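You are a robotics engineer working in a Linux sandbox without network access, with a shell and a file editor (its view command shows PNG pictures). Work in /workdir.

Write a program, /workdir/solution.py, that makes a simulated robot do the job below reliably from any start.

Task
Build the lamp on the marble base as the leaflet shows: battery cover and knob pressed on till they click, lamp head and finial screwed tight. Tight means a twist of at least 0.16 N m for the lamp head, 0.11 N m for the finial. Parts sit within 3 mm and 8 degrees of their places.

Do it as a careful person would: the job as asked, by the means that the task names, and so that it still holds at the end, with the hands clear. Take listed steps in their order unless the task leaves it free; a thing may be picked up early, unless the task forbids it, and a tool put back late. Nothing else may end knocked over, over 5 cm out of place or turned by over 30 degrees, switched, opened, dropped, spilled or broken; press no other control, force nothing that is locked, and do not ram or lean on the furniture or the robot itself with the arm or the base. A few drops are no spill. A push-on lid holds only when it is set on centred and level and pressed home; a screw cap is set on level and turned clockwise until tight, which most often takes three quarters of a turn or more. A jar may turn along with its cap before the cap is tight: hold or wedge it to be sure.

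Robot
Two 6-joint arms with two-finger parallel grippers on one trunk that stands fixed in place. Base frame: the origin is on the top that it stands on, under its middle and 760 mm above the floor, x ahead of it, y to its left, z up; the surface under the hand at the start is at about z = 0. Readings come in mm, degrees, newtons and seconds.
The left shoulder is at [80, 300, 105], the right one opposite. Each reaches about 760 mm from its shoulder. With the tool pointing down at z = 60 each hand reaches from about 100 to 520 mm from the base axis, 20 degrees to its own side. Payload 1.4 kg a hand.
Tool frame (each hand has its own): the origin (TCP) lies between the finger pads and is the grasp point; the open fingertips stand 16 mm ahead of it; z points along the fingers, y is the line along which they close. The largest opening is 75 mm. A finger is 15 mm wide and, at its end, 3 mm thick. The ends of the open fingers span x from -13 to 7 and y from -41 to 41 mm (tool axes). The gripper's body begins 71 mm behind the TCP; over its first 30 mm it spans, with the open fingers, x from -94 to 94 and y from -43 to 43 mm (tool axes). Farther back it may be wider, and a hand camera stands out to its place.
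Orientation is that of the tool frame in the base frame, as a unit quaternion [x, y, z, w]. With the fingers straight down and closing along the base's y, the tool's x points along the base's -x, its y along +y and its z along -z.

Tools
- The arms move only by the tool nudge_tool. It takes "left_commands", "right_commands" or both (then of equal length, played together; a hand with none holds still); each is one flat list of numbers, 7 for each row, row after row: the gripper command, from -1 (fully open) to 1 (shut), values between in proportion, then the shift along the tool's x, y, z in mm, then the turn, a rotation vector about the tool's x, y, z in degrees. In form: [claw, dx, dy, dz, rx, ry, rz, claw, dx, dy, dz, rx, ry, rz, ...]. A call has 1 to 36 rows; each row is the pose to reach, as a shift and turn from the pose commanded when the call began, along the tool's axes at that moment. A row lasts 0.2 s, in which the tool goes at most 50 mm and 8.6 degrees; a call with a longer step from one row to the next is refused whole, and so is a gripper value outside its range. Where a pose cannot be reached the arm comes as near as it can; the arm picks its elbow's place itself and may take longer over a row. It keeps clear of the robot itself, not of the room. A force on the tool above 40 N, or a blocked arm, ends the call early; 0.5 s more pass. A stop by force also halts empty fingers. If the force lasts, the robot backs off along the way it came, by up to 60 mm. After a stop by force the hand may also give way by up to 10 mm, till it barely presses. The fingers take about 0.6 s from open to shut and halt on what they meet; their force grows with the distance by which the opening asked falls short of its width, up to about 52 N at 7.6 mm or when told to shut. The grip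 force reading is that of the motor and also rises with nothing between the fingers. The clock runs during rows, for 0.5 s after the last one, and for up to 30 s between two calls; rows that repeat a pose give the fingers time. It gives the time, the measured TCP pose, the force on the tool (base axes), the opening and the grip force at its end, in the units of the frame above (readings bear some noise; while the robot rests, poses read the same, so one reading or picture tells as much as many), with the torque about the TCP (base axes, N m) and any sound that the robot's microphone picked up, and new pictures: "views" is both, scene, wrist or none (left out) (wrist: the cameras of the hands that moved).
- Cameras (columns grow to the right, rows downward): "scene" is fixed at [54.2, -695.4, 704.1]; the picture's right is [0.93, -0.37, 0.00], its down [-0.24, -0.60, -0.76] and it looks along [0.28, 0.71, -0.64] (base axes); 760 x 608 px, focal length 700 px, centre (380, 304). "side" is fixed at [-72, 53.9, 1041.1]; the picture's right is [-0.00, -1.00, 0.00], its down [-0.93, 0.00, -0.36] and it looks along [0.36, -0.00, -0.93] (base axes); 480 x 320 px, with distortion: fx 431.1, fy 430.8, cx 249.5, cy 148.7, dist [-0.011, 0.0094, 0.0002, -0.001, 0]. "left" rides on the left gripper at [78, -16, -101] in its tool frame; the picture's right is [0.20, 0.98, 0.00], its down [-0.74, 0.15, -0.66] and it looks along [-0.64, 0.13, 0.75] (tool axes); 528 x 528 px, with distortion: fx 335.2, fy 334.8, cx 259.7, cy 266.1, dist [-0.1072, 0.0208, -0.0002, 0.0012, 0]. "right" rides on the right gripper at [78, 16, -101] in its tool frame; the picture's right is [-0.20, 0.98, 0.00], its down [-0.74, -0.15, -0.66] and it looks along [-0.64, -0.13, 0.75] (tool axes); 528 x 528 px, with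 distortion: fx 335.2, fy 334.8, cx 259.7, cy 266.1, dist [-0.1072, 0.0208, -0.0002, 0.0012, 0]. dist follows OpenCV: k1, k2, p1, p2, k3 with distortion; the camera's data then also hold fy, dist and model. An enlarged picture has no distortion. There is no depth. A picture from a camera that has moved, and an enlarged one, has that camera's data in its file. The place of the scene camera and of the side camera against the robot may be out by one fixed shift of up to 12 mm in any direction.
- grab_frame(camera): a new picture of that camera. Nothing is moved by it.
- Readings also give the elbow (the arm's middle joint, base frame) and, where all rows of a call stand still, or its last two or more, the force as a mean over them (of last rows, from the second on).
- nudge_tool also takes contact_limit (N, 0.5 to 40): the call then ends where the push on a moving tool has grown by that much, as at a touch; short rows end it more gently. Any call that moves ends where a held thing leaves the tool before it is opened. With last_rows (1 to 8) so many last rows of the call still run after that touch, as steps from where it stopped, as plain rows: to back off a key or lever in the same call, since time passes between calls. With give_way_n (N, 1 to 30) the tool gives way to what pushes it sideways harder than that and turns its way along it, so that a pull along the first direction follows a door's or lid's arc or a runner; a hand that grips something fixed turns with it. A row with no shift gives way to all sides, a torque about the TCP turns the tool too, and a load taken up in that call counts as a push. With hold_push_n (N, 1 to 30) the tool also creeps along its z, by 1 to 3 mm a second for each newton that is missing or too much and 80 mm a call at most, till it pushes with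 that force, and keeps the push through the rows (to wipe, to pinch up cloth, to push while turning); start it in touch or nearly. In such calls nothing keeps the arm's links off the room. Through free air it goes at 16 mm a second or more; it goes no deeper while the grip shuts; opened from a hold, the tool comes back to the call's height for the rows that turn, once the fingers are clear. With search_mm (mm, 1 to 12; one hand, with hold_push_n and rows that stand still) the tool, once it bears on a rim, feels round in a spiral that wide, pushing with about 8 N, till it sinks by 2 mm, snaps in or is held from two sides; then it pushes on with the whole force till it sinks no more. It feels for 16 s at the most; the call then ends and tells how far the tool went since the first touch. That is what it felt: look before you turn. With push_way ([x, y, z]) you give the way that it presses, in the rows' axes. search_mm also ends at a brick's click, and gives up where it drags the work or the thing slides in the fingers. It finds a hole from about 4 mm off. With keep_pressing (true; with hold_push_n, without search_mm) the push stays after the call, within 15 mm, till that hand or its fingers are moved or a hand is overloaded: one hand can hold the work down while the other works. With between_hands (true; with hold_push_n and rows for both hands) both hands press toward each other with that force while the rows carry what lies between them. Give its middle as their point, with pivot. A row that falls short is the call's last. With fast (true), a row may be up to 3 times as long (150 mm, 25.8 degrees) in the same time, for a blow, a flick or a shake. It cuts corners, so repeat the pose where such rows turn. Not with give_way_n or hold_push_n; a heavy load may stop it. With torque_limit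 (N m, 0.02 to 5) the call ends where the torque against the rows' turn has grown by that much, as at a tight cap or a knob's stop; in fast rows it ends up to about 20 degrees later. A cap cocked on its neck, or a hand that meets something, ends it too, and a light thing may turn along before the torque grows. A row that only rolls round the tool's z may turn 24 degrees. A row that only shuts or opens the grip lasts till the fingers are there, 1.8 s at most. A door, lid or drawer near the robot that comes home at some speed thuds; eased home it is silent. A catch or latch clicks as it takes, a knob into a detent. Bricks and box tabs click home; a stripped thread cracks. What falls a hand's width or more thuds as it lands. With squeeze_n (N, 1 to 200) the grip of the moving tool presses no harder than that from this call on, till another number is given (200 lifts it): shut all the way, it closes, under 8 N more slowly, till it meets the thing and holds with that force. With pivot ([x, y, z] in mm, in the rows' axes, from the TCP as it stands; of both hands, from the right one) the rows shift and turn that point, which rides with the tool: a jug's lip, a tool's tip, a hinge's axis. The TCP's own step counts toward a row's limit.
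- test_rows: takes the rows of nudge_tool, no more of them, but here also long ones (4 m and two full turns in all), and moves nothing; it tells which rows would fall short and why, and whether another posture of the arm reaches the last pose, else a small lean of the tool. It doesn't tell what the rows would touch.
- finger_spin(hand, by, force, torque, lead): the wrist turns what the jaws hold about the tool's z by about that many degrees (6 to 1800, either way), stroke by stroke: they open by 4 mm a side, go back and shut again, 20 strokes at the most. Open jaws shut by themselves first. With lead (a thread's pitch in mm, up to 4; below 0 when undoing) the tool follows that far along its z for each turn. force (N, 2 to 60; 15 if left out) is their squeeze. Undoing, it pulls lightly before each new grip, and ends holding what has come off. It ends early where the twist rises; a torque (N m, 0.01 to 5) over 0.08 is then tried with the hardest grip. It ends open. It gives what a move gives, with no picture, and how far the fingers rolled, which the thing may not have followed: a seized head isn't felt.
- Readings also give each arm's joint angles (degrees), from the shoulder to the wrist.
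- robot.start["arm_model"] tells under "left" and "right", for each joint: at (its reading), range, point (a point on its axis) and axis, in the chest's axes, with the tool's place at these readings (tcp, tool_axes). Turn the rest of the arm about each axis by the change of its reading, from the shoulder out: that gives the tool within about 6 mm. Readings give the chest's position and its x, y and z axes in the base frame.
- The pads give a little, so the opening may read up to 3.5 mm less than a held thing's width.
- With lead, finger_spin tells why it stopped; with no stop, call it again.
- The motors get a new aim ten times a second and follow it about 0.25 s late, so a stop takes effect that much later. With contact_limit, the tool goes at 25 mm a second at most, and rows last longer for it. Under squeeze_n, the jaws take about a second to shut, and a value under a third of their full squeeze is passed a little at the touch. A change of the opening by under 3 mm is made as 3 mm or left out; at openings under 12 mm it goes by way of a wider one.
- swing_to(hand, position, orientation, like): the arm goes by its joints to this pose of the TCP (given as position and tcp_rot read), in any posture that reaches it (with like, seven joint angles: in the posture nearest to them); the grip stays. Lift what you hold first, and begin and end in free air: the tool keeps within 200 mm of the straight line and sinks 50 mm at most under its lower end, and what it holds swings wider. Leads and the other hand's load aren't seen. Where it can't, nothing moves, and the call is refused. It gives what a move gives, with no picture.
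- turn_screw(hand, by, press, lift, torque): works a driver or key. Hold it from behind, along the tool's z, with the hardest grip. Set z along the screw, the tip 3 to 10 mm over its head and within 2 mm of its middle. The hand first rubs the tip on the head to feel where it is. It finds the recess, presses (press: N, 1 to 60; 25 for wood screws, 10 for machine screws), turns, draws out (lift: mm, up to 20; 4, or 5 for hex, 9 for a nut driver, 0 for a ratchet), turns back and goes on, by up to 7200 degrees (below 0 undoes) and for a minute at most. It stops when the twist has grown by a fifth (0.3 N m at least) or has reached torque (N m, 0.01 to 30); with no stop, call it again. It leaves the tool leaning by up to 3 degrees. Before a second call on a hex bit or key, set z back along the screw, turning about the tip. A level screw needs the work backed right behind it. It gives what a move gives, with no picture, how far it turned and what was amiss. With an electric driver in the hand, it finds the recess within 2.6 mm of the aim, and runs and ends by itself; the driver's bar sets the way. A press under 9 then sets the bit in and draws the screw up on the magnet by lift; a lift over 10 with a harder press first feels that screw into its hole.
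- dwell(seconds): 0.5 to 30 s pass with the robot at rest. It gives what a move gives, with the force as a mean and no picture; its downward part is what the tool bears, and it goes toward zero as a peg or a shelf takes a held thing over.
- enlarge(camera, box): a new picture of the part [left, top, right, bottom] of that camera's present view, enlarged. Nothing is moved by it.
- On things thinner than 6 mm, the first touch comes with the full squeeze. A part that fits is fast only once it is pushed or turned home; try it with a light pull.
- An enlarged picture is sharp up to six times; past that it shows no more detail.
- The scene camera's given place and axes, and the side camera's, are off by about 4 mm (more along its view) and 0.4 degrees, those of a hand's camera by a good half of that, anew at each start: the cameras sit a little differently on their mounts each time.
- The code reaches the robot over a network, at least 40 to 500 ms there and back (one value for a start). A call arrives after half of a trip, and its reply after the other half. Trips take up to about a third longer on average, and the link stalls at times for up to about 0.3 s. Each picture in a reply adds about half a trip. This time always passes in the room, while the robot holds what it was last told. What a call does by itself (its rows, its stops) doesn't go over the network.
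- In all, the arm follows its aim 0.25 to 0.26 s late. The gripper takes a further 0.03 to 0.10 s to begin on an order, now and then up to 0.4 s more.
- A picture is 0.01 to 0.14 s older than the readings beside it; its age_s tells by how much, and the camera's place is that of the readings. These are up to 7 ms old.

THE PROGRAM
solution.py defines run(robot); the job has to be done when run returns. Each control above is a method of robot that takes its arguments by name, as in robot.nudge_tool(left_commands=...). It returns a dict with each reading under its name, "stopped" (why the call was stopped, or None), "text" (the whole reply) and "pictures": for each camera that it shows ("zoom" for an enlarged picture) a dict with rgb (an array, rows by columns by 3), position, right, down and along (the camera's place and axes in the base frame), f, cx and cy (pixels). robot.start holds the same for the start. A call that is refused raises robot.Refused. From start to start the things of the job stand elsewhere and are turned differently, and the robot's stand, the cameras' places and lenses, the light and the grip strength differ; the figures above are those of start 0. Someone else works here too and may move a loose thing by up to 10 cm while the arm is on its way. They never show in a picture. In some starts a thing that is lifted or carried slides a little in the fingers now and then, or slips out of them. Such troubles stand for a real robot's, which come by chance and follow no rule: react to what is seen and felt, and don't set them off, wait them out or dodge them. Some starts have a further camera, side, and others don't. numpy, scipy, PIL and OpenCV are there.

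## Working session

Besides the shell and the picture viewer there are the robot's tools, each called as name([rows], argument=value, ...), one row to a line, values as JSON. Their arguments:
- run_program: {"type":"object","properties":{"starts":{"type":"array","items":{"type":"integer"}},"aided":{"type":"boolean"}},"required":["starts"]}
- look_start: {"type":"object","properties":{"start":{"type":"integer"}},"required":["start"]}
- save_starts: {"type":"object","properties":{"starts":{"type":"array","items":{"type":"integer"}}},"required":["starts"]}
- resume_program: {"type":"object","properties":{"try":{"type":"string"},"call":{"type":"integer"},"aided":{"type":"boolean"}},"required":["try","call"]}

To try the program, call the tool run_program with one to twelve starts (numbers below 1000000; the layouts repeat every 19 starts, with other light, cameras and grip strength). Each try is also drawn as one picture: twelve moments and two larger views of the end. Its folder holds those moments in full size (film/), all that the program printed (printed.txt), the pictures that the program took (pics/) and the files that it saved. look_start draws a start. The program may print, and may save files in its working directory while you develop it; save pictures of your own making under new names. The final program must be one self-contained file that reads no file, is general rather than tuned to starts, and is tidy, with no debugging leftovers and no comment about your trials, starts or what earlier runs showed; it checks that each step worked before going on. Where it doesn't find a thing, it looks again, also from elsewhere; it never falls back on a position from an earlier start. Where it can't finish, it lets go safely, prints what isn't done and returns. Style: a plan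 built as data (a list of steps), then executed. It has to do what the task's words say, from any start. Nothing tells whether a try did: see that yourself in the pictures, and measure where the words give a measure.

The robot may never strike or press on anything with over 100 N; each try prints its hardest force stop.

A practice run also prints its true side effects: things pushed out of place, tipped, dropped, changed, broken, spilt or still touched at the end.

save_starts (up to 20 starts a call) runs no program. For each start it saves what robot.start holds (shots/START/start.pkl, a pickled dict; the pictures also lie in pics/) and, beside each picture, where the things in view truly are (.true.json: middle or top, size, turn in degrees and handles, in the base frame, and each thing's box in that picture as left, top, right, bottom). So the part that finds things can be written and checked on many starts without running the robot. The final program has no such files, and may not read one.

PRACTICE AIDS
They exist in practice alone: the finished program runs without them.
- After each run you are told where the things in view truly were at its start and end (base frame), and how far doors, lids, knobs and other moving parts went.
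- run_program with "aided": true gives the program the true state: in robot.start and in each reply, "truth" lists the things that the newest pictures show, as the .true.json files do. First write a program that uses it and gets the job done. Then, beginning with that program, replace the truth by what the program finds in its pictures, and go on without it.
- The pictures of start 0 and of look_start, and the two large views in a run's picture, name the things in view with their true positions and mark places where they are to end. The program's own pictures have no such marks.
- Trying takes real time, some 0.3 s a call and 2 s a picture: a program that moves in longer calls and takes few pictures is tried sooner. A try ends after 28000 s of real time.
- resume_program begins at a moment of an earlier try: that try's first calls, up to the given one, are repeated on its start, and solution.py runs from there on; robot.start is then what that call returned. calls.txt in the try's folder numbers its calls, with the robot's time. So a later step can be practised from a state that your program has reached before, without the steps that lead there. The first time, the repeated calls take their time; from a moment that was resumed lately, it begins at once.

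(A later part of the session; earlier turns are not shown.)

```bash
cd /workdir/dev && cat src/00* src/10* src/20* src/25* src/30* src/35* src/40*
```

```text
"""Builds the column lamp of the leaflet on its marble base.

Lengths are in mm and angles in degrees. A pose is a 4 x 4 matrix in the base frame.
"""
import contextlib
import copy
import functools
import itertools
from dataclasses import dataclass

import cv2
import numpy as np
from scipy.spatial import ConvexHull
from scipy.spatial.transform import Rotation

import pickle, time, traceback  # DEV
np.set_printoptions(precision=2, suppress=True, linewidth=220)  # DEV
LOG, KEPT = [], []  # DEV
def log(*a): LOG or LOG.append(open('log.txt', 'w')); print(*a, file=LOG[0], flush=True)  # DEV
def keep(arm, picture, rig): KEPT.append(1); open('views.pkl', 'ab').write(pickle.dumps(dict(side=arm.side, picture={**picture, 'rgb': cv2.imencode('.png', picture['rgb'])[1]}, states={s: (a.q, a.slack, a.opening) for s, a in rig.arms.items()}, truth=arm.reply.get('truth'), errors=getattr(rig, 'errors', None), things={n: f for n, (_, f) in getattr(rig, 'things', {}).items()}, held={s: a.load and a.load[1] for s, a in rig.arms.items()}))); log('  picture', len(KEPT) - 1, arm.side)  # DEV
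UP = np.array([0.0, 0.0, 1.0])


class Trouble(Exception):
    """Something did not work; the step that it belongs to may be tried again."""


class Stopped(Trouble):
    """A move ended early."""


class Moved(Trouble):
    """Things are not where they were."""

    def __init__(self, *names):
        super().__init__(f"no longer in its place: {', '.join(names)}")
        self.names = list(names)


# ---------------------------------------------------------------- geometry

def turn(vector):
    """The rotation matrix of a rotation vector."""
    return cv2.Rodrigues(np.radians(np.asarray(vector, float)))[0]


def turn_of(matrix):
    """The rotation vector of a rotation matrix or a pose."""
    return Rotation.from_matrix(matrix[:3, :3]).as_rotvec(degrees=True)


def pose(place=(0, 0, 0), axes=np.eye(3)):
    result = np.eye(4)
    result[:3, :3], result[:3, 3] = axes, place
    return result


def standing(place, yaw=0.0):
    return pose(place, turn([0, 0, yaw]))


def inverse(frame):
    return pose(-frame[:3, :3].T @ frame[:3, 3], frame[:3, :3].T)


def apply(frame, points):
    return np.asarray(points, float) @ frame[:3, :3].T + frame[:3, 3]


def shifted(frame, shift):
    return pose(frame[:3, 3] + shift, frame[:3, :3])


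def turned(frame, vector, pivot):
    rotation = turn(vector)
    return pose(pivot + rotation @ (frame[:3, 3] - pivot), rotation @ frame[:3, :3])


def between(first, second, share):
    rotation = turn(share * turn_of(second @ inverse(first)))
    return pose(first[:3, 3] + share * (second - first)[:3, 3], rotation @ first[:3, :3])


def hand_axes(heading, tilt):
    """Tool axes with a level closing line and the fingers tilted from straight down toward the heading."""
    return turn([0, 0, heading]) @ turn([0, -tilt, 0]) @ np.diag([-1.0, 1.0, -1.0])


def way(heading):
    return np.array([np.cos(np.radians(heading)), np.sin(np.radians(heading)), 0.0])


def heading_of(vector):
    return float(np.degrees(np.arctan2(vector[1], vector[0])))


def lean_of(frame):
    """How far the frame's z leans from the vertical."""
    return float(np.degrees(np.arccos(np.clip(frame[2, 2], -1, 1))))


def wrap(angle, period=360.0):
    return (angle + period / 2) % period - period / 2


def unit(vectors):
    return vectors / np.maximum(np.linalg.norm(vectors, axis=-1, keepdims=True), 1e-9)
def show(view, items):  # DEV
    im = view.rgb[..., ::-1].copy()  # DEV
    for (solid, frame), colour in zip(items, [(0, 255, 0)] + [(0, 0, 255)] * 20):  # DEV
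        points = apply(frame, solid.outline(apply(inverse(frame), view.eye))[0])  # DEV
        for u in view.project(points[view.sees(points, items, own=solid)]): cv2.circle(im, tuple((u * 16).astype(int)), 12, colour, -1, cv2.LINE_AA, 4)  # DEV
    cv2.imwrite(f'v{view.number:03d}.jpg', im)  # DEV


# ---------------------------------------------------------------- solid models

def circle(radius, z, sides=48, centre=(0, 0)):
    angles = 2 * np.pi * np.arange(sides) / sides
    return np.c_[centre[0] + radius * np.cos(angles), centre[1] + radius * np.sin(angles), np.full(sides, z)]


def lathe(profile, sides=48, centre=(0, 0)):
    """The corners of a body turned from (radius, z) pairs."""
    return np.vstack([circle(radius, z, sides, centre) for radius, z in profile])


def oblong(length, width, z, centre=(0, 0)):
    corners = [(1, 1), (-1, 1), (-1, -1), (1, -1)]
    return np.array([[centre[0] + a * length / 2, centre[1] + b * width / 2, z] for a, b in corners])


def box(length, width, bottom, top, centre=(0, 0)):
    return np.vstack([oblong(length, width, bottom, centre), oblong(length, width, top, centre)])


class Solid:
    """Convex pieces, with sample points on their edges and on the rims of their holes.

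    With a window, given by its radius and its height, the first piece is hollow and open at the top."""

    def __init__(self, pieces, rims=(), spacing=1.5, faint_above=np.inf, window=None):
        self.corners, self.window = np.vstack(pieces), window
        self.radius = np.linalg.norm(self.corners[:, :2], axis=1).max()
        self.height = self.corners[:, 2].max()
        self.size = np.linalg.norm(self.corners, axis=1).mean()
        self.faces, edges = [], []
        for corners in pieces:
            hull = ConvexHull(corners)
            self.faces.append(np.unique(hull.equations.round(5), axis=0))
            for face, neighbours in enumerate(hull.neighbors):
                for opposite, other in enumerate(neighbours):
                    normals = hull.equations[[face, other], :3]
                    if other > face and normals[0] @ normals[1] < 0.9999:
                        start, end = corners[np.delete(hull.simplices[face], opposite)]
                        forward = np.cross(*normals) @ (end - start) > 0
                        edges.append((start, end, *(normals if forward else normals[::-1])))
        for rim, normal in rims:
            for start, end, facing in zip(rim, np.roll(rim, 1, axis=0), np.broadcast_to(normal, rim.shape)):
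                edges.append((start, end, facing, np.zeros(3)))
        samples = []
        for start, end, left, right in edges:
            count = max(1, round(np.linalg.norm(end - start) / spacing))
            samples += [(start + (end - start) * (k + 0.5) / count, (end - start) / count, left, right)
                        for k in range(count)]
        self.points, self.runs, self.left, self.right = np.array(samples).transpose(1, 0, 2)
        self.sharp, self.plain = (self.left * self.right).sum(1) < 0.93, self.points[:, 2] < faint_above
        probes = np.vstack([self.corners, self.points])
        self.probes = probes[np.unique(np.rint(probes / 4), axis=0, return_index=True)[1]]
        self.middle = (self.corners.min(0) + self.corners.max(0)) / 2
        self.bound = np.linalg.norm(self.corners - self.middle, axis=1).max()

    def outline(self, eye):
        """The samples that an eye in the solid's own frame sees as edges, and the way that they run."""
        rays = eye - self.points
        left, right = (rays * self.left).sum(1) > 0, (rays * self.right).sum(1) > 0
        shown = np.flatnonzero(((left != right) | (left & self.sharp)) & self.plain)
        shown = shown[~self.hides(self.points[shown], eye, -0.2)]
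        upper = np.where(left & right, self.left[:, 2] >= self.right[:, 2], left)[shown]
        return self.points[shown], self.runs[shown] * np.where(upper, 1, -1)[:, None]

    def hides(self, points, eye, margin):
        """Whether the solid, grown by the margin, lies between each point and the eye."""
        hidden = np.zeros(len(points), bool)
        for faces in self.faces:
            start = points @ faces[:, :3].T + faces[:, 3] - margin
            rate = (eye - points) @ faces[:, :3].T + 1e-9
            crossing = -start / rate
            enters = np.where(rate < 0, crossing, 0).max(1)
            leaves = np.where(rate > 0, crossing, 1).min(1)
            hidden |= np.maximum(enters, 0) < np.minimum(leaves, 1)
            if self.window and faces is self.faces[0] and eye[2] > self.window[1]:
                passing = points + (eye - points) * (self.window[1] - points[:, 2:]) / (eye[2] - points[:, 2:] + 1e-9)
                hidden &= np.maximum(np.hypot(*passing.T[:2]), np.hypot(*points.T[:2])) > self.window[0]
        return hidden

    def distance(self, points):
        """A lower bound of each point's distance from the solid."""
        return np.min([(points @ faces[:, :3].T + faces[:, 3]).max(1) for faces in self.faces], axis=0)


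def lowest(bodies):
    return min(apply(frame, solid.corners)[:, 2].min() for solid, frame in bodies)


def clearance(bodies, obstacles, enough=30.0):
    """The least gap, up to enough, between two lists of placed solids."""
    least = enough
    for (solid, frame), (other, place) in itertools.product(bodies, obstacles):
        if np.linalg.norm(apply(frame, solid.middle) - apply(place, other.middle)) < solid.bound + other.bound + least:
            relative = inverse(place) @ frame
            for first, second, change in ((solid, other, relative), (other, solid, inverse(relative))):
                probes = apply(change, first.probes)
                probes = probes[np.linalg.norm(probes - second.middle, axis=1) < second.bound + max(least, 0)]
                if len(probes):
                    least = min(least, second.distance(probes).min())
    return least


# ---------------------------------------------------------------- kinematics

JOINTS = [0, 1, 3, 4, 5, 6]
USUAL_BACKLASH = np.array([0.16, 0.05, 0.04, 0.05, 0.11, 0.07])
USUAL_SAG = np.array([0.0, 0.0, 0.6, 0.0, 0.7, 0.0])
HAND_MASS_CENTRE = np.array([-50.0, 0.0, -115.0])
LEVER = 150.0


class Chain:
    """An arm's kinematics, with the errors between its readings and its true pose."""

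    def __init__(self, model, chest):
        self.at = np.array(model["at"], float)[JOINTS]
        self.limits = np.array(model["range"], float)[JOINTS]
        self.points = apply(chest, np.array(model["point"])[JOINTS])
        self.axes = unit(np.array(model["axis"], float)[JOINTS]) @ chest[:3, :3].T
        self.tool = chest @ pose(model["tcp"], Rotation.from_matrix(np.array(model["tool_axes"]).T).as_matrix())
        self.offsets = np.zeros(6)
        self.sag, self.backlash = USUAL_SAG, USUAL_BACKLASH
        self.stand = self.mount = np.eye(4)

    def frames(self, q):
        """The tool's pose, and a point and the axis of every joint."""
        rotation, shift, points, axes = np.eye(3), np.zeros(3), [], []
        for point, axis, angle in zip(self.points, self.axes, q - self.at):
            points.append(rotation @ point + shift)
            axes.append(rotation @ axis)
            rotation = rotation @ turn(axis * angle)
            shift = points[-1] - rotation @ point
        return pose(shift, rotation) @ self.tool, np.array(points), np.array(axes)

    def read_pose(self, q):
        return self.frames(q)[0]

    def jacobian(self, q, point=None):
        """The shift of a point on the tool and the tool's turn for one degree of each joint."""
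        tool, points, axes = self.frames(q)
        point = tool[:3, 3] if point is None else point
        return np.vstack([np.radians(np.cross(axes, point - points)).T, axes.T])

    def loads(self, q):
        """The lever, in units of 100 mm, of the weight that each joint bears."""
        tool, points, axes = self.frames(q)
        reaches = apply(tool, HAND_MASS_CENTRE) - points
        reaches[1] += (points[2] - points[1]) / 2
        return (reaches[:, 0] * axes[:, 1] - reaches[:, 1] * axes[:, 0]) / 100

    def wrist(self, q):
        """The pose of the wrist, which is the one that the tool would have with the last two joints straight."""
        return self.stand @ self.read_pose(np.r_[(q + self.offsets)[:4], 90, 0])

    def forearm(self, q):
        """The pose of the forearm, with its x from the elbow to the wrist."""
        _, points, axes = self.frames(q + self.offsets)
        along = unit(points[3] - points[2])
        return self.stand @ pose(points[2], np.c_[along, axes[2], np.cross(along, axes[2])])

    def error(self, q):
        """The true joint angles less the read ones: fixed offsets, and the sag under the hand's weight."""
        return self.offsets + self.sag * self.loads(q)

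    def true_pose(self, q, slack=0.0):
        """The tool's true pose; the slack, from -1 to 1, is where each joint stands in its backlash."""
        return self.stand @ self.read_pose(q + self.error(q) - slack * self.backlash)

    def solve(self, target, guess=None):
        """The readings at which the tool truly has the target pose, or None."""
        q = self.match(inverse(self.stand) @ target, self.guess(target) if guess is None else guess + self.offsets)
        if q is None:
            return None
        q = q - self.error(q - self.offsets)
        return q if self.room(q) > 0 else None

    def match(self, target, guess):
        q = np.array(guess, float)
        weights = np.r_[1, 1, 1, np.full(3, np.radians(LEVER))]
        for _ in range(25):
            tool = self.read_pose(q)
            miss = weights * np.r_[(target - tool)[:3, 3], turn_of(target @ inverse(tool))]
            if np.linalg.norm(miss) < 0.02:
                return q
            slope = weights[:, None] * self.jacobian(q)
            step = np.linalg.solve(slope.T @ slope + 1e-3 * np.eye(6), slope.T @ miss)
            q += step * min(1, 35 / np.abs(step).max(), 0.6 * q[2] / max(-step[2], 1e-6))
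        return None

    def room(self, q):
        """How far the joints are from their ends, less what leading them against friction takes."""
        return np.minimum(q - self.limits[:, 0], self.limits[:, 1] - q).min() - 2.5

    def guess(self, target):
        """A plain posture that faces the target."""
        bearing = heading_of(apply(target, [-45, 0, -165]) - self.points[0])
        roll = wrap(heading_of(target[:3, 1]) - 90 - bearing)
        return np.array([bearing * np.sign(self.axes[0, 2]), 20, 90, 45, 90, roll * np.sign(self.axes[5] @ -self.tool[:3, 2])])


# ---------------------------------------------------------------- the hand's shape

PAD = np.array([0.0, 0.0, 9.0])
TIP_CORNERS = np.array([[6.5, 0, 16], [-5, 0, 16]])
FINGER_OUTLINE = [(6.5, 16, 3), (-5, 16, 3), (-52, -32, 19), (-60, -58, 27), (6.5, -58, 27)]
FINGER_HEEL = [(-50, -32, 19), (-94, -46, 24), (-94, -71, 27), (6.5, -71, 27), (6.5, -50, 25)]
FINGERS = {
    sign: Solid([np.array([[x, sign * y, z] for x, z, thick in outline for y in (0, thick)])
                 for outline in (FINGER_OUTLINE, FINGER_HEEL)], spacing=5)
    for sign in (1, -1)}
PALM = Solid([box(101, 82, -88, -64, (-43.5, 0)), lathe([(29, -195), (29, -88)], 12, (-45, 0))], spacing=10)
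CAMERA = Solid([apply(pose([78, 0, -101], turn([0, -40, 0])), box(34, 70, -30, 0)), box(90, 40, -135, -105, (28, 0))],
               spacing=10)
< truncated lines 331-400 >
... for solid, frame in [body for state in self.states for body in state.bodies()] + list(others):
            if solid is not own:
                back = inverse(frame)
                seen[seen] = ~solid.hides(apply(back, points[seen]), apply(back, self.eye), margin)
        return seen

    def merits(self, points, others=()):
        """From 0 to 1, how well the view shows each of these points on the table: near, from above and not hidden."""
        rays = self.eye - points
        distance = np.linalg.norm(rays, axis=1)
        steep = np.clip(rays[:, 2] / distance / 0.85, 0, 1) ** 3
        return self.sees(points, others, 6) * steep * np.minimum(280 / distance, 1) ** 2

    def slopes(self, pixels, blur):
        """The gradients of the three tones at a table of pixel positions, scaled so that a step reads its height."""
        blur = 0.8 * 1.4 ** max(0, round(np.log(blur / 0.8) / np.log(1.4)))
        size, border = np.array(self.rgb.shape[1::-1]), 4 * blur + 3
        left, top = np.clip(pixels.min((0, 1)) - border, 0, size - 2).astype(int)
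        right, bottom = np.clip(pixels.max((0, 1)) + border, 2, size).astype(int)
        smooth = cv2.GaussianBlur(tones(self.rgb[top:bottom, left:right]), (0, 0), blur)
        return [sample(cv2.Sobel(smooth, -1, *order, ksize=1, scale=1.25 * np.hypot(blur, 0.8)), pixels - [left, top])
                for order in ((1, 0), (0, 1))]


def tones(rgb):
    """Brightness, red against blue and purple against green, as logarithms."""
    return np.log(rgb.astype(np.float32) + 25) @ TONES


def sample(image, pixels):
    """The image's values at a table of pixel positions."""
    return cv2.remap(image, pixels.astype(np.float32), None, cv2.INTER_LINEAR, borderMode=cv2.BORDER_REPLICATE)


# ---------------------------------------------------------------- fitting

FAINT_EDGE, CLEAR_EDGE, RUN = 0.012, 0.04, 6.0


def refine(misses, spreads, scales, values=None, worth=1.0):
    """The values that make the misses small. Their spreads hold them near zero; misses over a scale count less."""
    spreads = np.asarray(spreads, float)
    values = np.zeros(len(spreads)) if values is None else values
    for scale in scales:
        now = misses(values)
        slope = np.array([misses(values + step) - now for step in np.diag(spreads) * 1e-4]).T * 1e4
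        weights = worth / (scale ** 2 + now ** 2)
        firmness = slope.T @ (weights[:, None] * slope) + np.eye(len(spreads))
        values = values - spreads * np.linalg.solve(firmness, slope.T @ (weights * now) + values / spreads)
    misses(values)
    return values


class Outline:
    """The edges that a placed solid should show in a view, and what the picture has beside them."""

    def __init__(self, view, solid, frame, others=(), chosen=None):
        points, runs = solid.outline(apply(inverse(frame), view.eye))
        kept = view.sees(apply(frame, points), others, own=solid)
        if chosen is not None:
            kept &= chosen(points)
        self.view, self.frame, self.points = view, frame, points[kept]
        self.pixels = view.project(apply(frame, self.points))
        runs = view.project(apply(frame, self.points + runs[kept])) - self.pixels
        self.normals = unit(runs)[:, ::-1] * [1, -1]
        self.pixel_size = np.linalg.norm(apply(frame, self.points) - view.eye, axis=1) / view.focal[0]
        self.lengths = np.linalg.norm(runs, axis=1) * self.pixel_size
        self.steps = self.heights = self.clarity = self.found = self.strength = None

    def __len__(self):
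        return len(self.points)

    def scan(self, reach, blur):
        """Measures how clear an edge there is at each distance, up to so many mm, beside the expected ones."""
        size = np.median(self.pixel_size)
        blur = max(blur / size, 0.8)
        aside = round(3.3 * np.hypot(blur, 1) / blur)
        count = max(int(np.ceil(reach / size / (0.6 * blur))), aside)
        self.steps = np.arange(-count, count + 1) * 0.6 * blur
        trails = self.pixels[:, None] + self.steps[:, None] * self.normals[:, None]
        across, down = self.view.slopes(trails, blur)
        through = across * self.normals[:, None, :1] + down * self.normals[:, None, 1:]
        apart = (self.pixels[:, None] - self.pixels) * size
        sideways = (apart * self.normals).sum(2)
        near = np.exp(-(apart ** 2).sum(2) / RUN ** 2 - sideways ** 2 + 10 * (self.normals @ self.normals.T - 1))
        near = near * self.lengths + 1e-9
        near /= near.sum(1, keepdims=True)
        through = np.tensordot(near, through, 1)
        self.heights = np.linalg.norm(through, axis=2)
        padded = np.pad(through, ((0, 0), (aside, aside), (0, 0)), "edge")
        shading = (padded[:, 2 * aside:] + padded[:, :-2 * aside]) / 2
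        crisp = np.clip(((through - shading) * through).sum(2) / 0.6, 0, self.heights ** 2)
        clutter = near @ (across ** 2 + down ** 2).sum(2)
        self.clarity = crisp / (clutter + FAINT_EDGE ** 2) * self.heights / (self.heights + CLEAR_EDGE)
        return self

    def seek(self, reach):
        """Takes the best edge near each expected one."""
        self.scan(reach, reach / 5)
        before, here, after = self.heights[:, :-2], self.heights[:, 1:-1], self.heights[:, 2:]
        clarity = self.clarity[:, 1:-1] * (here >= before) * (here > after)
        best = np.arange(len(self)), (clarity * np.exp(-(self.steps[1:-1] / self.steps[-1]) ** 2)).argmax(1)
        part = (before - after)[best] / np.minimum(2 * (before - 2 * here + after)[best], -1e-9)
        self.found = self.steps[1:-1][best[1]] + np.clip(part, -0.5, 0.5) * (self.steps[1] - self.steps[0])
        self.strength = clarity[best] * self.lengths
        return self

    def offsets(self, frame):
        return ((self.view.project(apply(frame, self.points)) - self.pixels) * self.normals).sum(1)

    def misses(self, frame):
        """How far, in mm, the solid's edges lie from those found."""
        return (self.offsets(frame) - self.found) * self.pixel_size

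    def votes(self, changes):
        """The length of clear edge that agrees with each of these changes of the pose."""
        slope = np.array([self.offsets(moved(self.frame, step)) for step in np.eye(6)])
        places = np.rint((changes @ slope - self.steps[0]) / (self.steps[1] - self.steps[0])).astype(int)
        clarity = np.pad(self.clarity, ((0, 0), (1, 1)))
        return clarity[np.arange(len(self)), np.clip(places + 1, 0, len(self.steps) + 1)] @ self.lengths


def outlines(views, solid, frame, others=(), chosen=None):
    found = [Outline(view, solid, frame, others, chosen) for view in views]
    return [outline for outline in found if len(outline) > 5]


def moved(frame, values):
    """The pose, shifted by the first three values and turned by the last three about its own origin."""
    return pose(frame[:3, 3] + values[:3], turn(values[3:]) @ frame[:3, :3])


def best_change(shown, spans, grain, size, axes):
    """The change of pose within the spans along the axes, on a grid as fine as the grain, that suits the outlines best."""
    levers = np.r_[1, 1, 1, np.full(3, np.radians(size))]
    counts = np.ceil(np.array(spans) * levers / grain).astype(int)
    grid = np.array(list(itertools.product(*[range(-n, n + 1) for n in counts])))
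    changes = (grid * grain / levers) @ np.kron(np.eye(2), axes.T)
    votes = sum(edges.scan(np.linalg.norm(counts) * grain, grain).votes(changes) for edges in shown) + 1e-6
    return changes[np.argmax(votes * (1 - 0.1 * (grid ** 2).sum(1) / (counts @ counts)))]


def search(views, solid, frame, spans, grain, others=(), axes=np.eye(3)):
    return moved(frame, best_change(outlines(views, solid, frame, others), spans, grain, solid.size, axes))


def fit(views, solid, guess, spreads, reaches, others=(), start=None, axes=np.eye(3)):
    """The pose that fits the edges in the pictures best, as far from the guess as the spreads along the axes allow."""
    start = guess if start is None else start
    spreads, along = np.maximum(spreads, 1e-3), np.kron(np.eye(2), axes)
    values = np.r_[(start - guess)[:3, 3], turn_of(start @ inverse(guess))] @ along
    for reach in reaches:
        found = [each.seek(reach) for each in outlines(views, solid, moved(guess, along @ values), others)]
        if not found:
            raise Trouble("a thing is not in the picture")
        values = refine(lambda values: np.concatenate([each.misses(moved(guess, along @ values)) for each in found]),
                        spreads, [reach, reach / 3, reach / 5], values, 0.1 * np.concatenate([each.strength for each in found]))
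    return moved(guess, along @ values)


def relate(views, solid, guess, spreads, known, focus, span, axes=np.eye(3)):
    """The pose of a solid against known ones, above all near the focus; they set each view's camera right on the way."""
    cameras, along, starts = [view.pose for view in views], np.kron(np.eye(2), axes), []
    for view in views:
        for things, reach in ((known + [(solid, guess)], 9), (known, 6)):
            if shown := [edges for thing in things for edges in outlines([view], *thing, known + [(solid, guess)])]:
                change = best_change(shown, [reach, reach, 0, 0, 0, 0], reach / 15, 1, view.pose[:3, :3])
                view.pose = shifted(view.pose, -change[:3])
        starts.append(search([view], solid, guess, [span, span, 0, 0, 0, 0], 0.5, known, view.pose[:3, :3]))
    values = np.concatenate([np.zeros(6)] + [np.r_[view.eye - camera[:3, 3], 0, 0, 0] for view, camera in zip(views, cameras)])
    spreads = np.r_[np.maximum(spreads, 1e-3), np.tile([1.5, 1.5, 1.5, 0.3, 0.3, 0.3], len(views))]
    for reach in (1.2, 0.9, 0.6):
        own = [edges.seek(reach) for view, start in zip(views, starts) for edges in outlines([view], solid, start, known)]
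        rest = [edges.seek(reach) for thing in known for edges in outlines(views, *thing, known + [(solid, starts[0])])]

        def misses(values):
            for view, camera, error in zip(views, cameras, values[6:].reshape(-1, 6)):
                view.pose = shifted(turned(camera, error[3:], focus), error[:3])
            frame = moved(guess, along @ values[:6])
            return np.concatenate([edges.misses(frame) for edges in own] + [edges.misses(edges.frame) for edges in rest])

        if not own:
            raise Trouble("a thing is not in the picture")
        nearness = [np.exp(-np.linalg.norm(apply(edges.frame, edges.points) - focus, axis=1) / 50) for edges in rest]
        worth = np.concatenate([edges.strength for edges in own] + [edges.strength * near for edges, near in zip(rest, nearness)])
        values = refine(misses, spreads, [10 * reach], values, 50 * worth)
        values = refine(misses, spreads, [reach, reach / 3, reach / 4], values, 0.1 * worth)
        starts = [moved(guess, along @ values[:6])] * len(views)
    log('    cameras', *values[6:].reshape(-1, 6)[:, :3], [round(sum(e.strength.sum() for e in rest if e.view is v) / (1 + sum(e.lengths.sum() for e in rest if e.view is v)), 2) for v in views])  # DEV
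    return starts[0]


def support(views, solid, frame, grain, others=()):
    """The share of the solid's outline that the pictures show as clear edges."""
    shown = outlines(views, solid, frame, others)
    agreeing = sum(edges.scan(grain, grain).votes(np.zeros((1, 6)))[0] for edges in shown)
    return agreeing / (sum(edges.lengths.sum() for edges in shown) + 10)


# ---------------------------------------------------------------- calibration

# For each arm: its joint offsets, camera mount, stand, sag and backlash, as they usually are and as they spread.
USUAL_ERRORS = np.r_[np.zeros(12), 3, 0, -4, 0, -1, 0, USUAL_SAG[2:5], USUAL_BACKLASH]
ERROR_SPREADS = np.r_[2.5, 1.2, 2.5, 2.5, 2.5, 3.5, np.full(3, 2.5), np.full(3, 0.3), 7, 4, 3, 0.25, 0.4, 0.1,
                      0.3, 0.15, 0.3, np.full(6, 0.04)]


def set_errors(chains, views, values):
    """Gives each chain its errors, which are the usual ones and these values."""
    for chain, own in zip(chains, USUAL_ERRORS + values.reshape(len(chains), -1)):
        foot = pose(chain.points[0])
        chain.offsets = own[:6]
        chain.mount = moved(np.eye(4), own[6:12])
        chain.stand = moved(foot, own[12:18]) @ inverse(foot)
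        chain.sag = np.r_[0, 0, own[18:21], 0]
        chain.backlash = own[21:]
    for view in views:
        view.place()


def track_features(views):
    """Rows of (view, track, column, row) for the features that several views share."""
    finder, matcher, found = cv2.SIFT_create(contrastThreshold=0.02), cv2.BFMatcher(), []
    for view in views:
        keys, marks = finder.detectAndCompute(cv2.cvtColor(view.rgb, cv2.COLOR_RGB2GRAY), None)
        pixels = np.array([key.pt for key in keys]).reshape(-1, 2) - 0.25
        free = view.sees(view.eye + 500 * view.rays(pixels), margin=5)
        found.append((pixels[free], marks[free]))
    leader = {}

    def lead(feature):
        while leader.setdefault(feature, feature) != feature:
            feature = leader[feature]
        return feature

    for a, b in itertools.combinations(range(len(views)), 2):
        if min(len(found[a][0]), len(found[b][0])) < 15:
            continue
        pairs = np.array([(best.queryIdx, best.trainIdx) for best, second in
                          matcher.knnMatch(found[a][1], found[b][1], k=2) if best.distance < 0.72 * second.distance])
        if len(pairs) < 15:
            continue
        planes = [(found[k][0][pairs[:, side]] - views[k].centre) / views[k].focal for side, k in enumerate((a, b))]
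        agree = cv2.findEssentialMat(*planes, np.eye(3), cv2.RANSAC, 0.999, 0.002)[1]
        if agree is not None and agree.sum() >= 12:
            for first, second in pairs[agree[:, 0] > 0]:
                leader[lead((a, first))] = lead((b, second))
    groups = {}
    for feature in list(leader):
        groups.setdefault(lead(feature), []).append(feature)
    tracks = [group for group in groups.values() if len(group) >= 3 and len({v for v, _ in group}) == len(group)]
    return np.array([(v, number, *found[v][0][k]) for number, group in enumerate(tracks) for v, k in group])


def ray_misses(views, rows):
    """By how many pixels each feature's ray misses the point where the rays of its track meet, and that point."""
    view, track = rows[:, 0].astype(int), np.unique(rows[:, 1], return_inverse=True)[1]
    eyes, rays = np.array([v.eye for v in views])[view], np.zeros((len(rows), 3))
    for number, v in enumerate(views):
        rays[view == number] = v.rays(rows[view == number, 2:])
    across = np.eye(3) - rays[:, :, None] * rays[:, None, :]
    matrix, vector = np.tile(1e-6 * np.eye(3), (track.max() + 1, 1, 1)), np.zeros((track.max() + 1, 3, 1))
    np.add.at(matrix, track, across)
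    np.add.at(vector, track, across @ eyes[:, :, None])
    points = np.linalg.solve(matrix, vector)[track, :, 0]
    return (unit(points - eyes) - rays) * views[0].focal[0], points
```

```bash
cd /workdir/dev && tail -n 24 src/25*; head -n 52 src/30*; cat src/45* src/50* src/52*
```

```text
CAMERA = Solid([apply(pose([78, 0, -101], turn([0, -40, 0])), box(34, 70, -30, 0)), box(90, 40, -135, -105, (28, 0))],
               spacing=10)
WRIST = Solid([box(60, 62, -205, -133, (-113, 0)), box(85, 90, -272, -195, (-55, 0))], spacing=15)
FOREARM = Solid([np.array([[x, y, z] for x, z in ((-40, -40), (-40, 40), (50, 95), (290, 40), (290, -40)) for y in (-45, 45)])],
                spacing=20)


@dataclass
class ArmState:
    """What an arm read at one moment."""
    chain: Chain
    q: np.ndarray
    slack: np.ndarray
    opening: float

    def tool(self):
        return self.chain.true_pose(self.q, self.slack)

    def bodies(self):
        return hand_bodies(self.tool(), self.opening) + [(WRIST, self.chain.wrist(self.q))]


def hand_bodies(tool, opening):
    return [(PALM, tool)] + [(FINGERS[sign], tool @ pose([0, sign * opening / 2, 0])) for sign in FINGERS]


# ---------------------------------------------------------------- pictures

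TONES = np.array([[0.2, 0.7, 0.4], [0.2, 0.0, -0.8], [0.2, -0.7, 0.4]], np.float32)


class View:
    """A hand camera's picture without distortion, with the state of the arms when it was taken."""

    def __init__(self, picture, state, states):
        self.state, self.states = state, states
        self.focal = np.array([picture["f"], picture.get("fy", picture["f"])], float)
        self.centre = np.array([picture["cx"], picture["cy"]]) - 0.5
        self.rgb = np.ascontiguousarray(picture["rgb"])
        if picture.get("dist") is not None:
            lens = np.array([[self.focal[0], 0, self.centre[0]], [0, self.focal[1], self.centre[1]], [0, 0, 1]])
            maps = cv2.initUndistortRectifyMap(lens, np.array(picture["dist"]), None, lens,
                                               self.rgb.shape[1::-1], cv2.CV_32FC1)
            self.rgb = cv2.remap(self.rgb, *maps, cv2.INTER_CUBIC, borderMode=cv2.BORDER_REPLICATE)
        axes = Rotation.from_matrix(np.c_[picture["right"], picture["down"], picture["along"]]).as_matrix()
        self.on_tool = inverse(state.chain.read_pose(state.q)) @ pose(picture["position"], axes)
        self.number = len(KEPT) - 1  # DEV
        self.place()

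    def place(self):
        """Sets the camera's pose from the arm's present calibration."""
        self.pose = self.state.tool() @ self.state.chain.mount @ self.on_tool

    @property
    def eye(self):
        return self.pose[:3, 3]

    def project(self, points):
        local = (points - self.eye) @ self.pose[:3, :3]
        return self.centre + self.focal * local[..., :2] / np.maximum(local[..., 2:], 1.0)

    def rays(self, pixels):
        plane = (pixels - self.centre) / self.focal
        return unit(np.concatenate([plane, np.ones_like(plane[..., :1])], axis=-1)) @ self.pose[:3, :3].T

    def inside(self, pixels, border=3):
        return ((pixels > border) & (pixels < np.array(self.rgb.shape[1::-1]) - 1 - border)).all(-1)

    def sees(self, points, others=(), margin=1.0, own=None):
        """Whether each point is in the picture and not behind a hand or one of the placed solids."""
        seen = self.inside(self.project(points)) & ((points - self.eye) @ self.pose[:3, 2] > 20)
        for solid, frame in [body for state in self.states for body in state.bodies()] + list(others):
            if solid is not own:
                back = inverse(frame)
                seen[seen] = ~solid.hides(apply(back, points[seen]), apply(back, self.eye), margin)
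        return seen


# ---------------------------------------------------------------- moving an arm

WIDEST, MOST_ROWS = 75.0, 36
STIFFNESS = np.radians([80.0, 80.0, 80.0, 10.0, 10.0, 10.0])
FRICTION = np.array([0.43, 0.2, 1.0, 0.62, 0.68, 0.8])
FRICTION_BY_LOAD = np.array([0.0, 0.26, 0.0, 0.47, 0.6, 0.0])
DROOP = np.array([0.0, 0.08, 0.17, 0.0, 0.0, 0.0])
TAP_SCATTER = np.array([0.07, 0.13, 0.09, 0.08, 0.07, 0.07])
PULSE_YIELD = 0.55
JOINT_LEVERS = np.array([8.0, 8.0, 7.0, 6.0, 6.0, 5.0])
SLOWNESS = np.array([0.0, 0.0, 0.0, 0.5, 0.5, 0.5])     # in rows: how much later than the others a joint follows
EACH = np.arange(6)


class Arm:
    """One arm, led by its joints: each is commanded ahead of its goal by what its friction holds back."""

    def __init__(self, robot, side):
        self.robot, self.side = robot, side
        self.chain = Chain(robot.start["arm_model"][side], pose(robot.start["chest position"]))
        self.q = self.chain.at.copy()
        self.slack = np.zeros(6)
        self.opening = self.asked_opening = WIDEST
        self.command = self.chain.read_pose(self.q)
        self.lag, self.breakaway = np.array([DROOP, -DROOP]), np.zeros((2, 6))
        self.rest = np.array([10.0, -35.0, 100.0, 65.0, 90.0, 0.0])
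        self.load, self.weight = None, 0.0
        self.reply, self.sounds = robot.start, ""
        self.partner = None

    def state(self):
        return ArmState(self.chain, self.q, self.slack, self.opening)

    def tool(self):
        return self.chain.true_pose(self.q, self.slack)

    def bodies(self, tool=None, opening=None):
        """The hand with its camera and its load, where it is or at another pose."""
        tool = self.tool() if tool is None else tool
        carried = [(self.load[0], tool @ self.load[1])] if self.load else []
        return hand_bodies(tool, self.opening if opening is None else opening) + [(CAMERA, tool)] + carried

    def links(self, q):
        """The hand, the wrist and the forearm in a posture."""
        return self.bodies(self.chain.true_pose(q)) + [(WRIST, self.chain.wrist(q)), (FOREARM, self.chain.forearm(q))]

    def drag(self, q, ways):
        """How far each joint, moving in these ways, stays behind its command."""
        return FRICTION + FRICTION_BY_LOAD * np.abs(self.chain.loads(q)) + self.lag[(ways > 0).astype(int), EACH]

    def take(self, reply):
        q = np.array(reply[f"{self.side}_joint angles"], float)[JOINTS]
        slope, rounding = self.chain.jacobian(q)[:3], reply[f"{self.side}_position"] - self.chain.read_pose(q)[:3, 3]
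        q += np.linalg.solve(slope.T @ slope + 8 * np.eye(6), slope.T @ rounding)
        self.slack = np.clip(self.slack + (q - self.q) / np.maximum(self.chain.backlash, 0.01), -1, 1)
        self.q, self.opening, self.reply = q, reply[f"{self.side}_opening"], reply
        self.sounds += str(reply.get("heard", ""))

    def play(self, rows, **options):
        """Plays the rows; a refusal or an early stop is trouble."""
        try:
            self.take(self.robot.nudge_tool(**{f"{self.side}_commands": np.ravel(rows).tolist()}, **options))
        except self.robot.Refused as refusal:
            raise Trouble(f"a move of the {self.side} arm was refused: {refusal}") from refusal
        if self.reply["stopped"]:
            self.halt(self.reply["stopped"].split(";")[0])

    def halt(self, reason):
        """Ends a move. A stop resets the commands of both arms, so both are given new ones."""
        log('   HALT', self.side, self.reply['time_s'], self.tool()[:3, 3], 'F', self.reply[self.side + '_wrist_force'], self.opening, reason)  # DEV
        for arm in (self, self.partner):
            arm.swing(arm.q)
        raise Stopped(f"the {self.side} arm {reason}")

    def send(self, commands, **options):
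        """Plays joint commands."""
        poses = [self.command]
        for q in commands:
            last, target = poses[-1], self.chain.read_pose(q + self.pushing(q, self.weight * UP))
            step = inverse(last) @ target
            count = int(max(np.linalg.norm(step[:3, 3]) / 49, np.linalg.norm(turn_of(step)) / 8.4)) + 1
            poses += [between(last, target, (k + 1) / count) for k in range(count)]
        for first in range(1, len(poses), MOST_ROWS):
            targets = poses[first:first + MOST_ROWS]
            rows = [[1 - 2 * self.asked_opening / WIDEST, *row[:3, 3], *turn_of(row)] for row in inverse(self.command) @ targets]
            self.play(rows, **options)
            self.command = targets[-1]
            log('   send', self.side, len(rows), self.reply['time_s'], self.tool()[:3, 3], 'lag', commands[-1] - self.q, 'F', self.reply[self.side + '_wrist_force'], self.opening, self.reply['stopped'] or '', [(k, v) for k, v in self.reply.items() if not k.startswith(('left', 'right', 'chest', 'stopped', 'text', 'time_s', 'pictures', 'truth'))] or '')  # DEV
            if np.abs(turn_of(self.command @ inverse(self.chain.read_pose(self.q)))).max() > 25:
                self.halt("did not follow")

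    def swing(self, q):
        """Goes to a posture by an absolute order, after which the commanded pose is known exactly."""
        self.command = self.chain.read_pose(q)
        with contextlib.suppress(self.robot.Refused):
            self.take(self.robot.swing_to(
                hand=self.side, position=self.command[:3, 3].tolist(), like=np.insert(q, 2, 0).tolist(),
                orientation=Rotation.from_matrix(self.command[:3, :3]).as_quat().tolist()))
            log('   swing', self.reply['time_s'], self.q - q)  # DEV

    def course(self, postures, pace):
        """Joint angles row by row along the postures, at most about pace mm apart, eased at both ends."""
        postures = np.array([self.q, *postures])
        along = np.r_[0, np.cumsum(np.linalg.norm(np.diff(postures, axis=0) * JOINT_LEVERS, axis=1) + 1e-6)]
        count = int(along[-1] / pace) + 3
        speeds = np.minimum(np.minimum(np.arange(count) + 0.7, np.arange(count)[::-1] + 0.4), 2.5)
        marks = np.cumsum(speeds) / speeds.sum() * along[-1]
        return np.array([np.interp(marks, along, column) for column in postures.T]).T

    def leads(self, course):
        """For each row of a course, the way that each joint is moving: -1, 0 or 1."""
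        ways, heading, anchor = np.zeros_like(course), np.zeros(6), self.q.copy()
        for joint in EACH:
            begun = 0
            for row, angle in enumerate(course[:, joint]):
                if (angle - anchor[joint]) * heading[joint] >= 0 and heading[joint]:
                    anchor[joint], begun = angle, row + 1
                elif abs(angle - anchor[joint]) > 0.3:
                    heading[joint], anchor[joint] = np.sign(angle - anchor[joint]), angle
                    ways[begun:row, joint], begun = heading[joint], row + 1
                ways[row, joint] = heading[joint]
        return ways

    def follow(self, postures, pace=40.0, push=0.0, free=True, **options):
        """Moves through the postures, pushing down with so many N; in free air it learns from where it comes to rest."""
        course, before = self.course(postures, pace), self.q
        ways, ahead = self.leads(course), course + SLOWNESS * np.diff(course, axis=0, append=course[-1:])
        commands = [q + way * self.drag(q, way) + self.pushing(q, -push * UP) for q, way in zip(ahead, ways)]
        self.send([*commands, commands[-1]], **options)
        if free and np.abs(course[-1] - self.q).max() > 3.5:
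            self.halt("did not arrive")
        if free:
            sure = (ways[-1] * (course[-1] - course[max(-6, -len(course))]) > 0.6) & (np.abs(self.q - before) > 1)
            short = (course[-1] - self.q) * sure
            if self.load:
                sag = self.pushing(self.q, UP) * sure
                self.weight = np.clip(self.weight + sag @ short / (sag @ sag + 0.7), 0, 3)
            else:
                self.learn(self.lag, ways[-1], 0.5 * np.clip(ways[-1] * short, -0.3, 0.3))
        log('     follow short', ways[-1] * (course[-1] - self.q), 'ways', ways[-1], 'weight', round(self.weight, 2))  # DEV

    @staticmethod
    def learn(table, ways, change):
        index = (ways > 0).astype(int), EACH
        table[index] = np.clip(table[index] + change * np.abs(ways), -0.5, 1.0)

    def line(self, target, start=None, q=None):
        """The postures along a straight line of the tool, or None."""
        start, q = (self.tool(), self.q) if start is None else (start, q)
        step = inverse(start) @ target
        count = int(max(np.linalg.norm(step[:3, 3]) / 15, np.linalg.norm(turn_of(step)) / 5)) + 1
        postures = []
        for k in range(count):
            q = self.chain.solve(between(start, target, (k + 1) / count), q)
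            if q is None:
                return None
            postures.append(q)
        return postures

    def glide(self, target, pace=25.0, **options):
        """Moves the tool along a straight line."""
        postures = self.line(target)
        if postures is None:
            raise Trouble(f"the {self.side} arm does not reach {target[:3, 3].round()}")
        self.follow(postures, pace, **options)

    def circle(self, start, pivot, angle, **options):
        """Moves the tool from a pose round the vertical through a point."""
        postures = [self.q]
        for part in np.linspace(0, angle, int(abs(angle) / 5) + 2)[1:]:
            postures.append(self.chain.solve(turned(start, part * UP, pivot), postures[-1]))
            if postures[-1] is None:
                postures.pop()
                break
        self.follow(postures, 50, **options)

    def settle(self, target, point, within, tries=8):
        """Taps the joints, in steps finer than their friction allows otherwise, till the tool has the pose.

        The tolerances are those of a point in the tool frame: sideways, in height, in lean and in heading.
        It gives the miss that is left, as a multiple of them."""
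        within = np.array(within)[[0, 0, 1, 2, 2, 3]]
        for count in range(tries + 1):
            tool = self.tool()
            miss = np.r_[apply(target, point) - apply(tool, point), turn_of(target @ inverse(tool))] / within
            log('     settle miss', miss * within)  # DEV
            if np.abs(miss).max() < 1 + 0.06 * count or count == tries:
                break
            self.tap(fewest_steps(self.chain.jacobian(self.q, apply(tool, point)) / within[:, None], miss))
        return np.abs(miss).max()

    def tap(self, wanted):
        """Moves each joint by about so much, with a short pulse past its friction."""
        ways, before = np.sign(wanted), self.q
        wanted = np.abs(wanted) + np.abs(ways) * self.chain.backlash * (1 - ways * self.slack)
        small, drag = wanted < 0.6, self.drag(before, ways)
        pulse = ways * (drag + np.where(small, self.breakaway[(ways > 0).astype(int), EACH] + wanted / PULSE_YIELD, wanted))
        rest = ways * np.where(small, wanted, drag + wanted)
        self.send([before + pulse, before + pulse, before + rest, before + rest])
        gone = ways * (self.q - before)
        short = np.clip(0.6 * (wanted - gone) / PULSE_YIELD, -0.3, 0.3)
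        self.learn(self.breakaway, ways, np.where(gone < 0.03, 0.12 + 0.5 * wanted, short) * small)
        self.learn(self.lag, ways, 0.4 * short * ~small)
        log('     tap', wanted * ways, 'gone', self.q - before)  # DEV

    def set_opening(self, opening, **options):
        """Works the fingers and leaves the arm as it is."""
        self.asked_opening = float(np.clip(opening, 0, WIDEST))
        row = [1 - 2 * self.asked_opening / WIDEST, 0, 0, 0, 0, 0, 0]
        self.play([row] * (2 if opening else 6), **options)
        log('   fingers', self.side, self.reply['time_s'], self.opening, self.reply[self.side + '_grip_force'], self.tool()[:3, 3], self.reply['stopped'] or '', self.reply.get('heard', ''))  # DEV

    def pushing(self, q, force, point=PAD):
        """The joint commands, beyond a posture, with which a point in the tool frame pushes with this force."""
        return self.chain.jacobian(q, apply(self.chain.read_pose(q), point))[:3].T @ force / np.radians(1000) / STIFFNESS


def fewest_steps(slope, miss):
    """Joint steps that take most of the miss away, with as few and as sure-footed joints as will do."""
    scatter = TAP_SCATTER * np.linalg.norm(slope, axis=0)
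    best, steps = np.inf, np.zeros(6)
    for count in range(1, 7):
        for joints in map(list, itertools.combinations(EACH, count)):
            part = slope[:, joints]
            step = np.linalg.solve(part.T @ part + np.diag((scatter[joints] * 3) ** 2), part.T @ miss)
            left = ((miss - part @ step) ** 2).sum() + (scatter[joints] ** 2 * (1 + 9 * step ** 2) + 0.02).sum()
            if left < best:
                best, steps = left, np.zeros(6)
                steps[joints] = step
    return steps


# ---------------------------------------------------------------- the things on the table

SLAB_TOP, ROD_TOP, WELL, STEM = 32.0, 170.0, (0.0, -52.0), (0.0, 52.0)
BASE = Solid([box(110, 150, 2, SLAB_TOP),
              lathe([(4, SLAB_TOP), (4, ROD_TOP - 2.3), (2.8, ROD_TOP)], 24),
              lathe([(3, SLAB_TOP), (3, SLAB_TOP + 8), (2.5, SLAB_TOP + 8.5)], 16, STEM)],
             [(oblong(54, 22, SLAB_TOP, WELL), UP)], faint_above=ROD_TOP - 3)
TRAY_FLOOR = 5.0
RAILS = [box(330, 6, 0, 11, (0, 117)), box(330, 6, 0, 11, (0, -117)), box(6, 240, 0, 11, (162, 0)),
         box(6, 240, 0, 11, (-162, 0))]
TRAY = Solid(RAILS + [box(329, 239, 0, TRAY_FLOOR)], [(oblong(318, 228, TRAY_FLOOR), UP)], spacing=4)
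TRAY_RIM = Solid(RAILS, spacing=4)
TRAY_BESIDE_BASE = {"left": (-40.0, 230.0), "right": (-30.0, -235.0)}

# Room that the hands keep out of: behind the base, where the leaflet leans, and past the trays.
BEHIND_BASE = Solid([np.array([[x, y, z] for x, z in ((132, 0), (400, 0), (400, 290), (305, 290)) for y in (-225, 225)])],
                    spacing=15)
KETTLE_ROOM = np.array([[x, y, z] for x, y in ((58, 190), (85, 165), (460, 165), (460, 400), (0, 400), (15, 280))
                        for z in (0, 270)])
JUG_ROOM = np.vstack([lathe([(64, 0), (64, 85), (55, 215)], 16, (x, 299)) for x in (-92, -64)])
PAST_TRAY = {"left": Solid([KETTLE_ROOM, JUG_ROOM], spacing=15),
             "right": Solid([box(700, 200, 0, 100, (0, -360))], spacing=15)}
UNSEEN_PARTS = Solid([box(470, 380, 0, 95)], spacing=15)
UNSEEN_LAMP = Solid([lathe([(125, 0), (125, 190)], 12)], spacing=15)
MAST = Solid([lathe([(65, 0), (65, 60)], 12), box(120, 70, 0, 500, (-30, 0))], spacing=15)
ARM_FOOT = Solid([lathe([(73, 0), (73, 145)], 16), box(92, 210, 0, 60)], spacing=10)


# ---------------------------------------------------------------- the parts

ALL_ROUND = range(0, 360, 15)
FLATS = np.arange(22.5, 360, 45)
STEEP = (40, 36, 43, 32, 28)
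GENTLE = (15, 22, 8, 30, 38, 0, 45)
SQUARE = (0, 90, 180, 270)
OVER_RIM = 7.5
ANY_TILT = (-22, -14, -6, 1, 8, 20, 34, 43)

# Colours, as the middle and the spread of the three tones.
BRASS = (2.9, 0.57, -0.12), (0.3, 0.1, 0.05)
AMBER = (2.85, 0.58, 0.0), (0.2, 0.1, 0.04)
GREEN = (2.77, 0.0, -0.23), (0.2, 0.12, 0.08)
RED = (2.78, 0.58, 0.27), (0.2, 0.15, 0.07)
RUST = (2.78, 0.55, 0.14), (0.2, 0.15, 0.06)
BLUE = (2.8, -0.38, 0.02), (0.25, 0.15, 0.06)
WHITE = (3.15, 0.08, 0.0), (0.13, 0.1, 0.04)
BLACK = (2.58, 0.03, 0.0), (0.13, 0.08, 0.04)


@dataclass(eq=False)
class Part:
    """A part's shape, upright on its own origin, and how it is held."""
    solid: Solid
    colour: tuple
    period: float               # the turn about its axis after which it is the same again; 0 if it is round
    width: float                # between the fingers
    tips: float                 # the height of the fingertips over its foot
    tilts: tuple                # of the grips, the best one first
    headings: object = ALL_ROUND    # of the grips, in its own frame
    leans: tuple = (0,)         # the turns about its x at which it comes to rest
    falls: tuple = ()           # further ones, after a fall
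    weight: float = 0.4         # in N
    squeeze: float = 26.0       # the grip, in N, that it is carried with
    faintness: float = 1.0      # how much less than other parts it stands out in pictures
    marks: Solid = None         # what tells how it is turned, where its outline does not

    def shown(self, views, frame, grain, others=()):
        """How well the pictures show the part at a pose."""
        return self.faintness * support(views, self.solid, frame, grain, others)

    def grip(self, heading, tilt, tips=None):
        """The tool's pose in the part's frame."""
        axes = hand_axes(heading, tilt)
        return pose(((tips or self.tips) - ((TIP_CORNERS - PAD) @ axes[2]).min()) * UP, axes) @ pose(-PAD)

    def grips(self, frame, raised=False, awkward=False):
        """For the part in this pose, each way to grip it: the tool's pose in its frame, its width there, and a cost.

        Awkward grips have any tilt, and take a box near its end."""
        if lean_of(frame) < 40:
            for (rank, tilt), heading in itertools.product(enumerate(ANY_TILT[::-1] if awkward else self.tilts), self.headings):
                length, width = np.ptp(self.solid.corners @ turn(heading * UP), axis=0)[:2]
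                short, width = (awkward * (length / 4 + 1), width) if self.headings is SQUARE else (0, self.width)
                grip = shifted(self.grip(heading, tilt, max(self.tips, OVER_RIM * raised)), -short * way(heading))
                yield grip, width, rank + (width - self.width) / 6
            return
        corners, belly = apply(frame, self.solid.corners), apply(frame, [0, 0, min(self.solid.height / 2, self.tips + 7)])
        for flip, tilt in itertools.product(SQUARE if self.headings is SQUARE else (0, 180), ANY_TILT):
            axes = hand_axes(heading_of(frame[:3, 2]) + flip, tilt)
            lift = max(0, corners[:, 2].min() + max(1.5, OVER_RIM * raised) - belly[2] - ((TIP_CORNERS - PAD) @ axes[2]).min())
            yield inverse(frame) @ pose(belly + lift * UP, axes) @ pose(-PAD), np.ptp(corners @ axes[:, 1]), 0

    def resting(self, place, yaw, lean=0):
        """Its pose when it rests with its lower body over a place on a level top."""
        axes = turn([0, 0, yaw]) @ turn([lean, 0, 0])
        return pose(place - 8 * axes[:, 2] * [1, 1, 0] - (self.solid.corners @ axes[2]).min() * UP, axes)


def drilled(profile, hole, sides=48):
    rims = [(circle(hole, profile[-1][1], sides), UP), (circle(hole, 0, sides), -UP)]
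    return Solid([lathe(profile, sides)], rims, 1)


def chamfered(radius, height, chamfer, hole, sides=48):
    return drilled([(radius - chamfer, 0), (radius, chamfer), (radius, height - chamfer), (radius - chamfer, height)],
                   hole, sides)


def block(radius, height, colour, faintness):
    return Part(chamfered(radius, height, 5, 5, 8), colour, 45, 2 * radius * np.cos(np.pi / 8), 3, STEEP, FLATS,
                faintness=faintness)


RING = Part(chamfered(12, 10, 1, 5), BRASS, 0, 24, 1.5, STEEP, falls=(90,))
SPOKES = Solid([box(42, 3, 75, 76.5, (35, 0)) @ turn([0, 0, yaw]) for yaw in (0, 120, 240)])
PARTS = {
    "battery pack": Part(Solid([box(52, 20, 0, 22)], (), 1), BLUE, 180, 20, 14.8, GENTLE, SQUARE, (0, 90)),
    "dimmer knob": Part(Solid([lathe([(12, 0), (12, 15.5), (10.5, 17)])], (), 1), BLACK, 0, 24, 4, GENTLE,
                        faintness=1.25),
    "battery cover": Part(Solid([box(61, 29, 0, 16)], (), 1), BRASS, 180, 29, 4, GENTLE, SQUARE),
    "column foot": Part(drilled([(22, 0), (22, 8), (17, 10), (11, 11.4), (5, 12)], 4.8), BRASS, 0, 44, 1.5, STEEP,
                        weight=1.0),
    "clear block": block(26, 26, WHITE, 1.6),
    "amber block": block(23, 24, AMBER, 1.1),
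    "green block": block(19, 20, GREEN, 1.25),
    "first ring": RING, "second ring": RING, "third ring": RING,
    "red bead": Part(chamfered(16, 18, 5, 4.8), RED, 0, 32, 2.5, STEEP),
    "lamp head": Part(Solid([lathe([(19, 0), (20, 1), (20, 15.2)]), lathe([(13.6, 15.2), (13.6, 21.2)]),
                             lathe([(10.2, 21.2), (10.2, 61)]), lathe([(2.8, 61), (2.8, 81.2), (2, 82)], 24)],
                            [(circle(4.8, 0), -UP)], 1), BRASS, 0, 40, 1.5, (42, 38), leans=(102, 0), weight=1.3,
                      faintness=1.15),
    "diffuser tube": Part(drilled([(19, 0), (19, 42)], 15.2), WHITE, 0, 38, 10, (50, 46, 54, 42), falls=(90,),
                          squeeze=18),
    "lampshade": Part(Solid([lathe([(75, 0), (60, 78)], 64), lathe([(11.8, 72.8), (11.8, 86.6)])],
                            [(circle(3.6, 86.6), UP), (circle(58, 78, 64), UP)], window=(57, 78)),
                      RUST, 120, 24, 79, (62, 58, 66), weight=0.8, marks=SPOKES),
    "finial": Part(Solid([lathe([(8, 0), (8, 5)]), lathe([(11.7, 5), (11.7, 15.7), (8, 21.2), (0.5, 23)])], (), 1),
                   BRASS, 0, 23.4, 5.5, (47, 44, 50, 40), falls=(90,), faintness=1.1),
}
```

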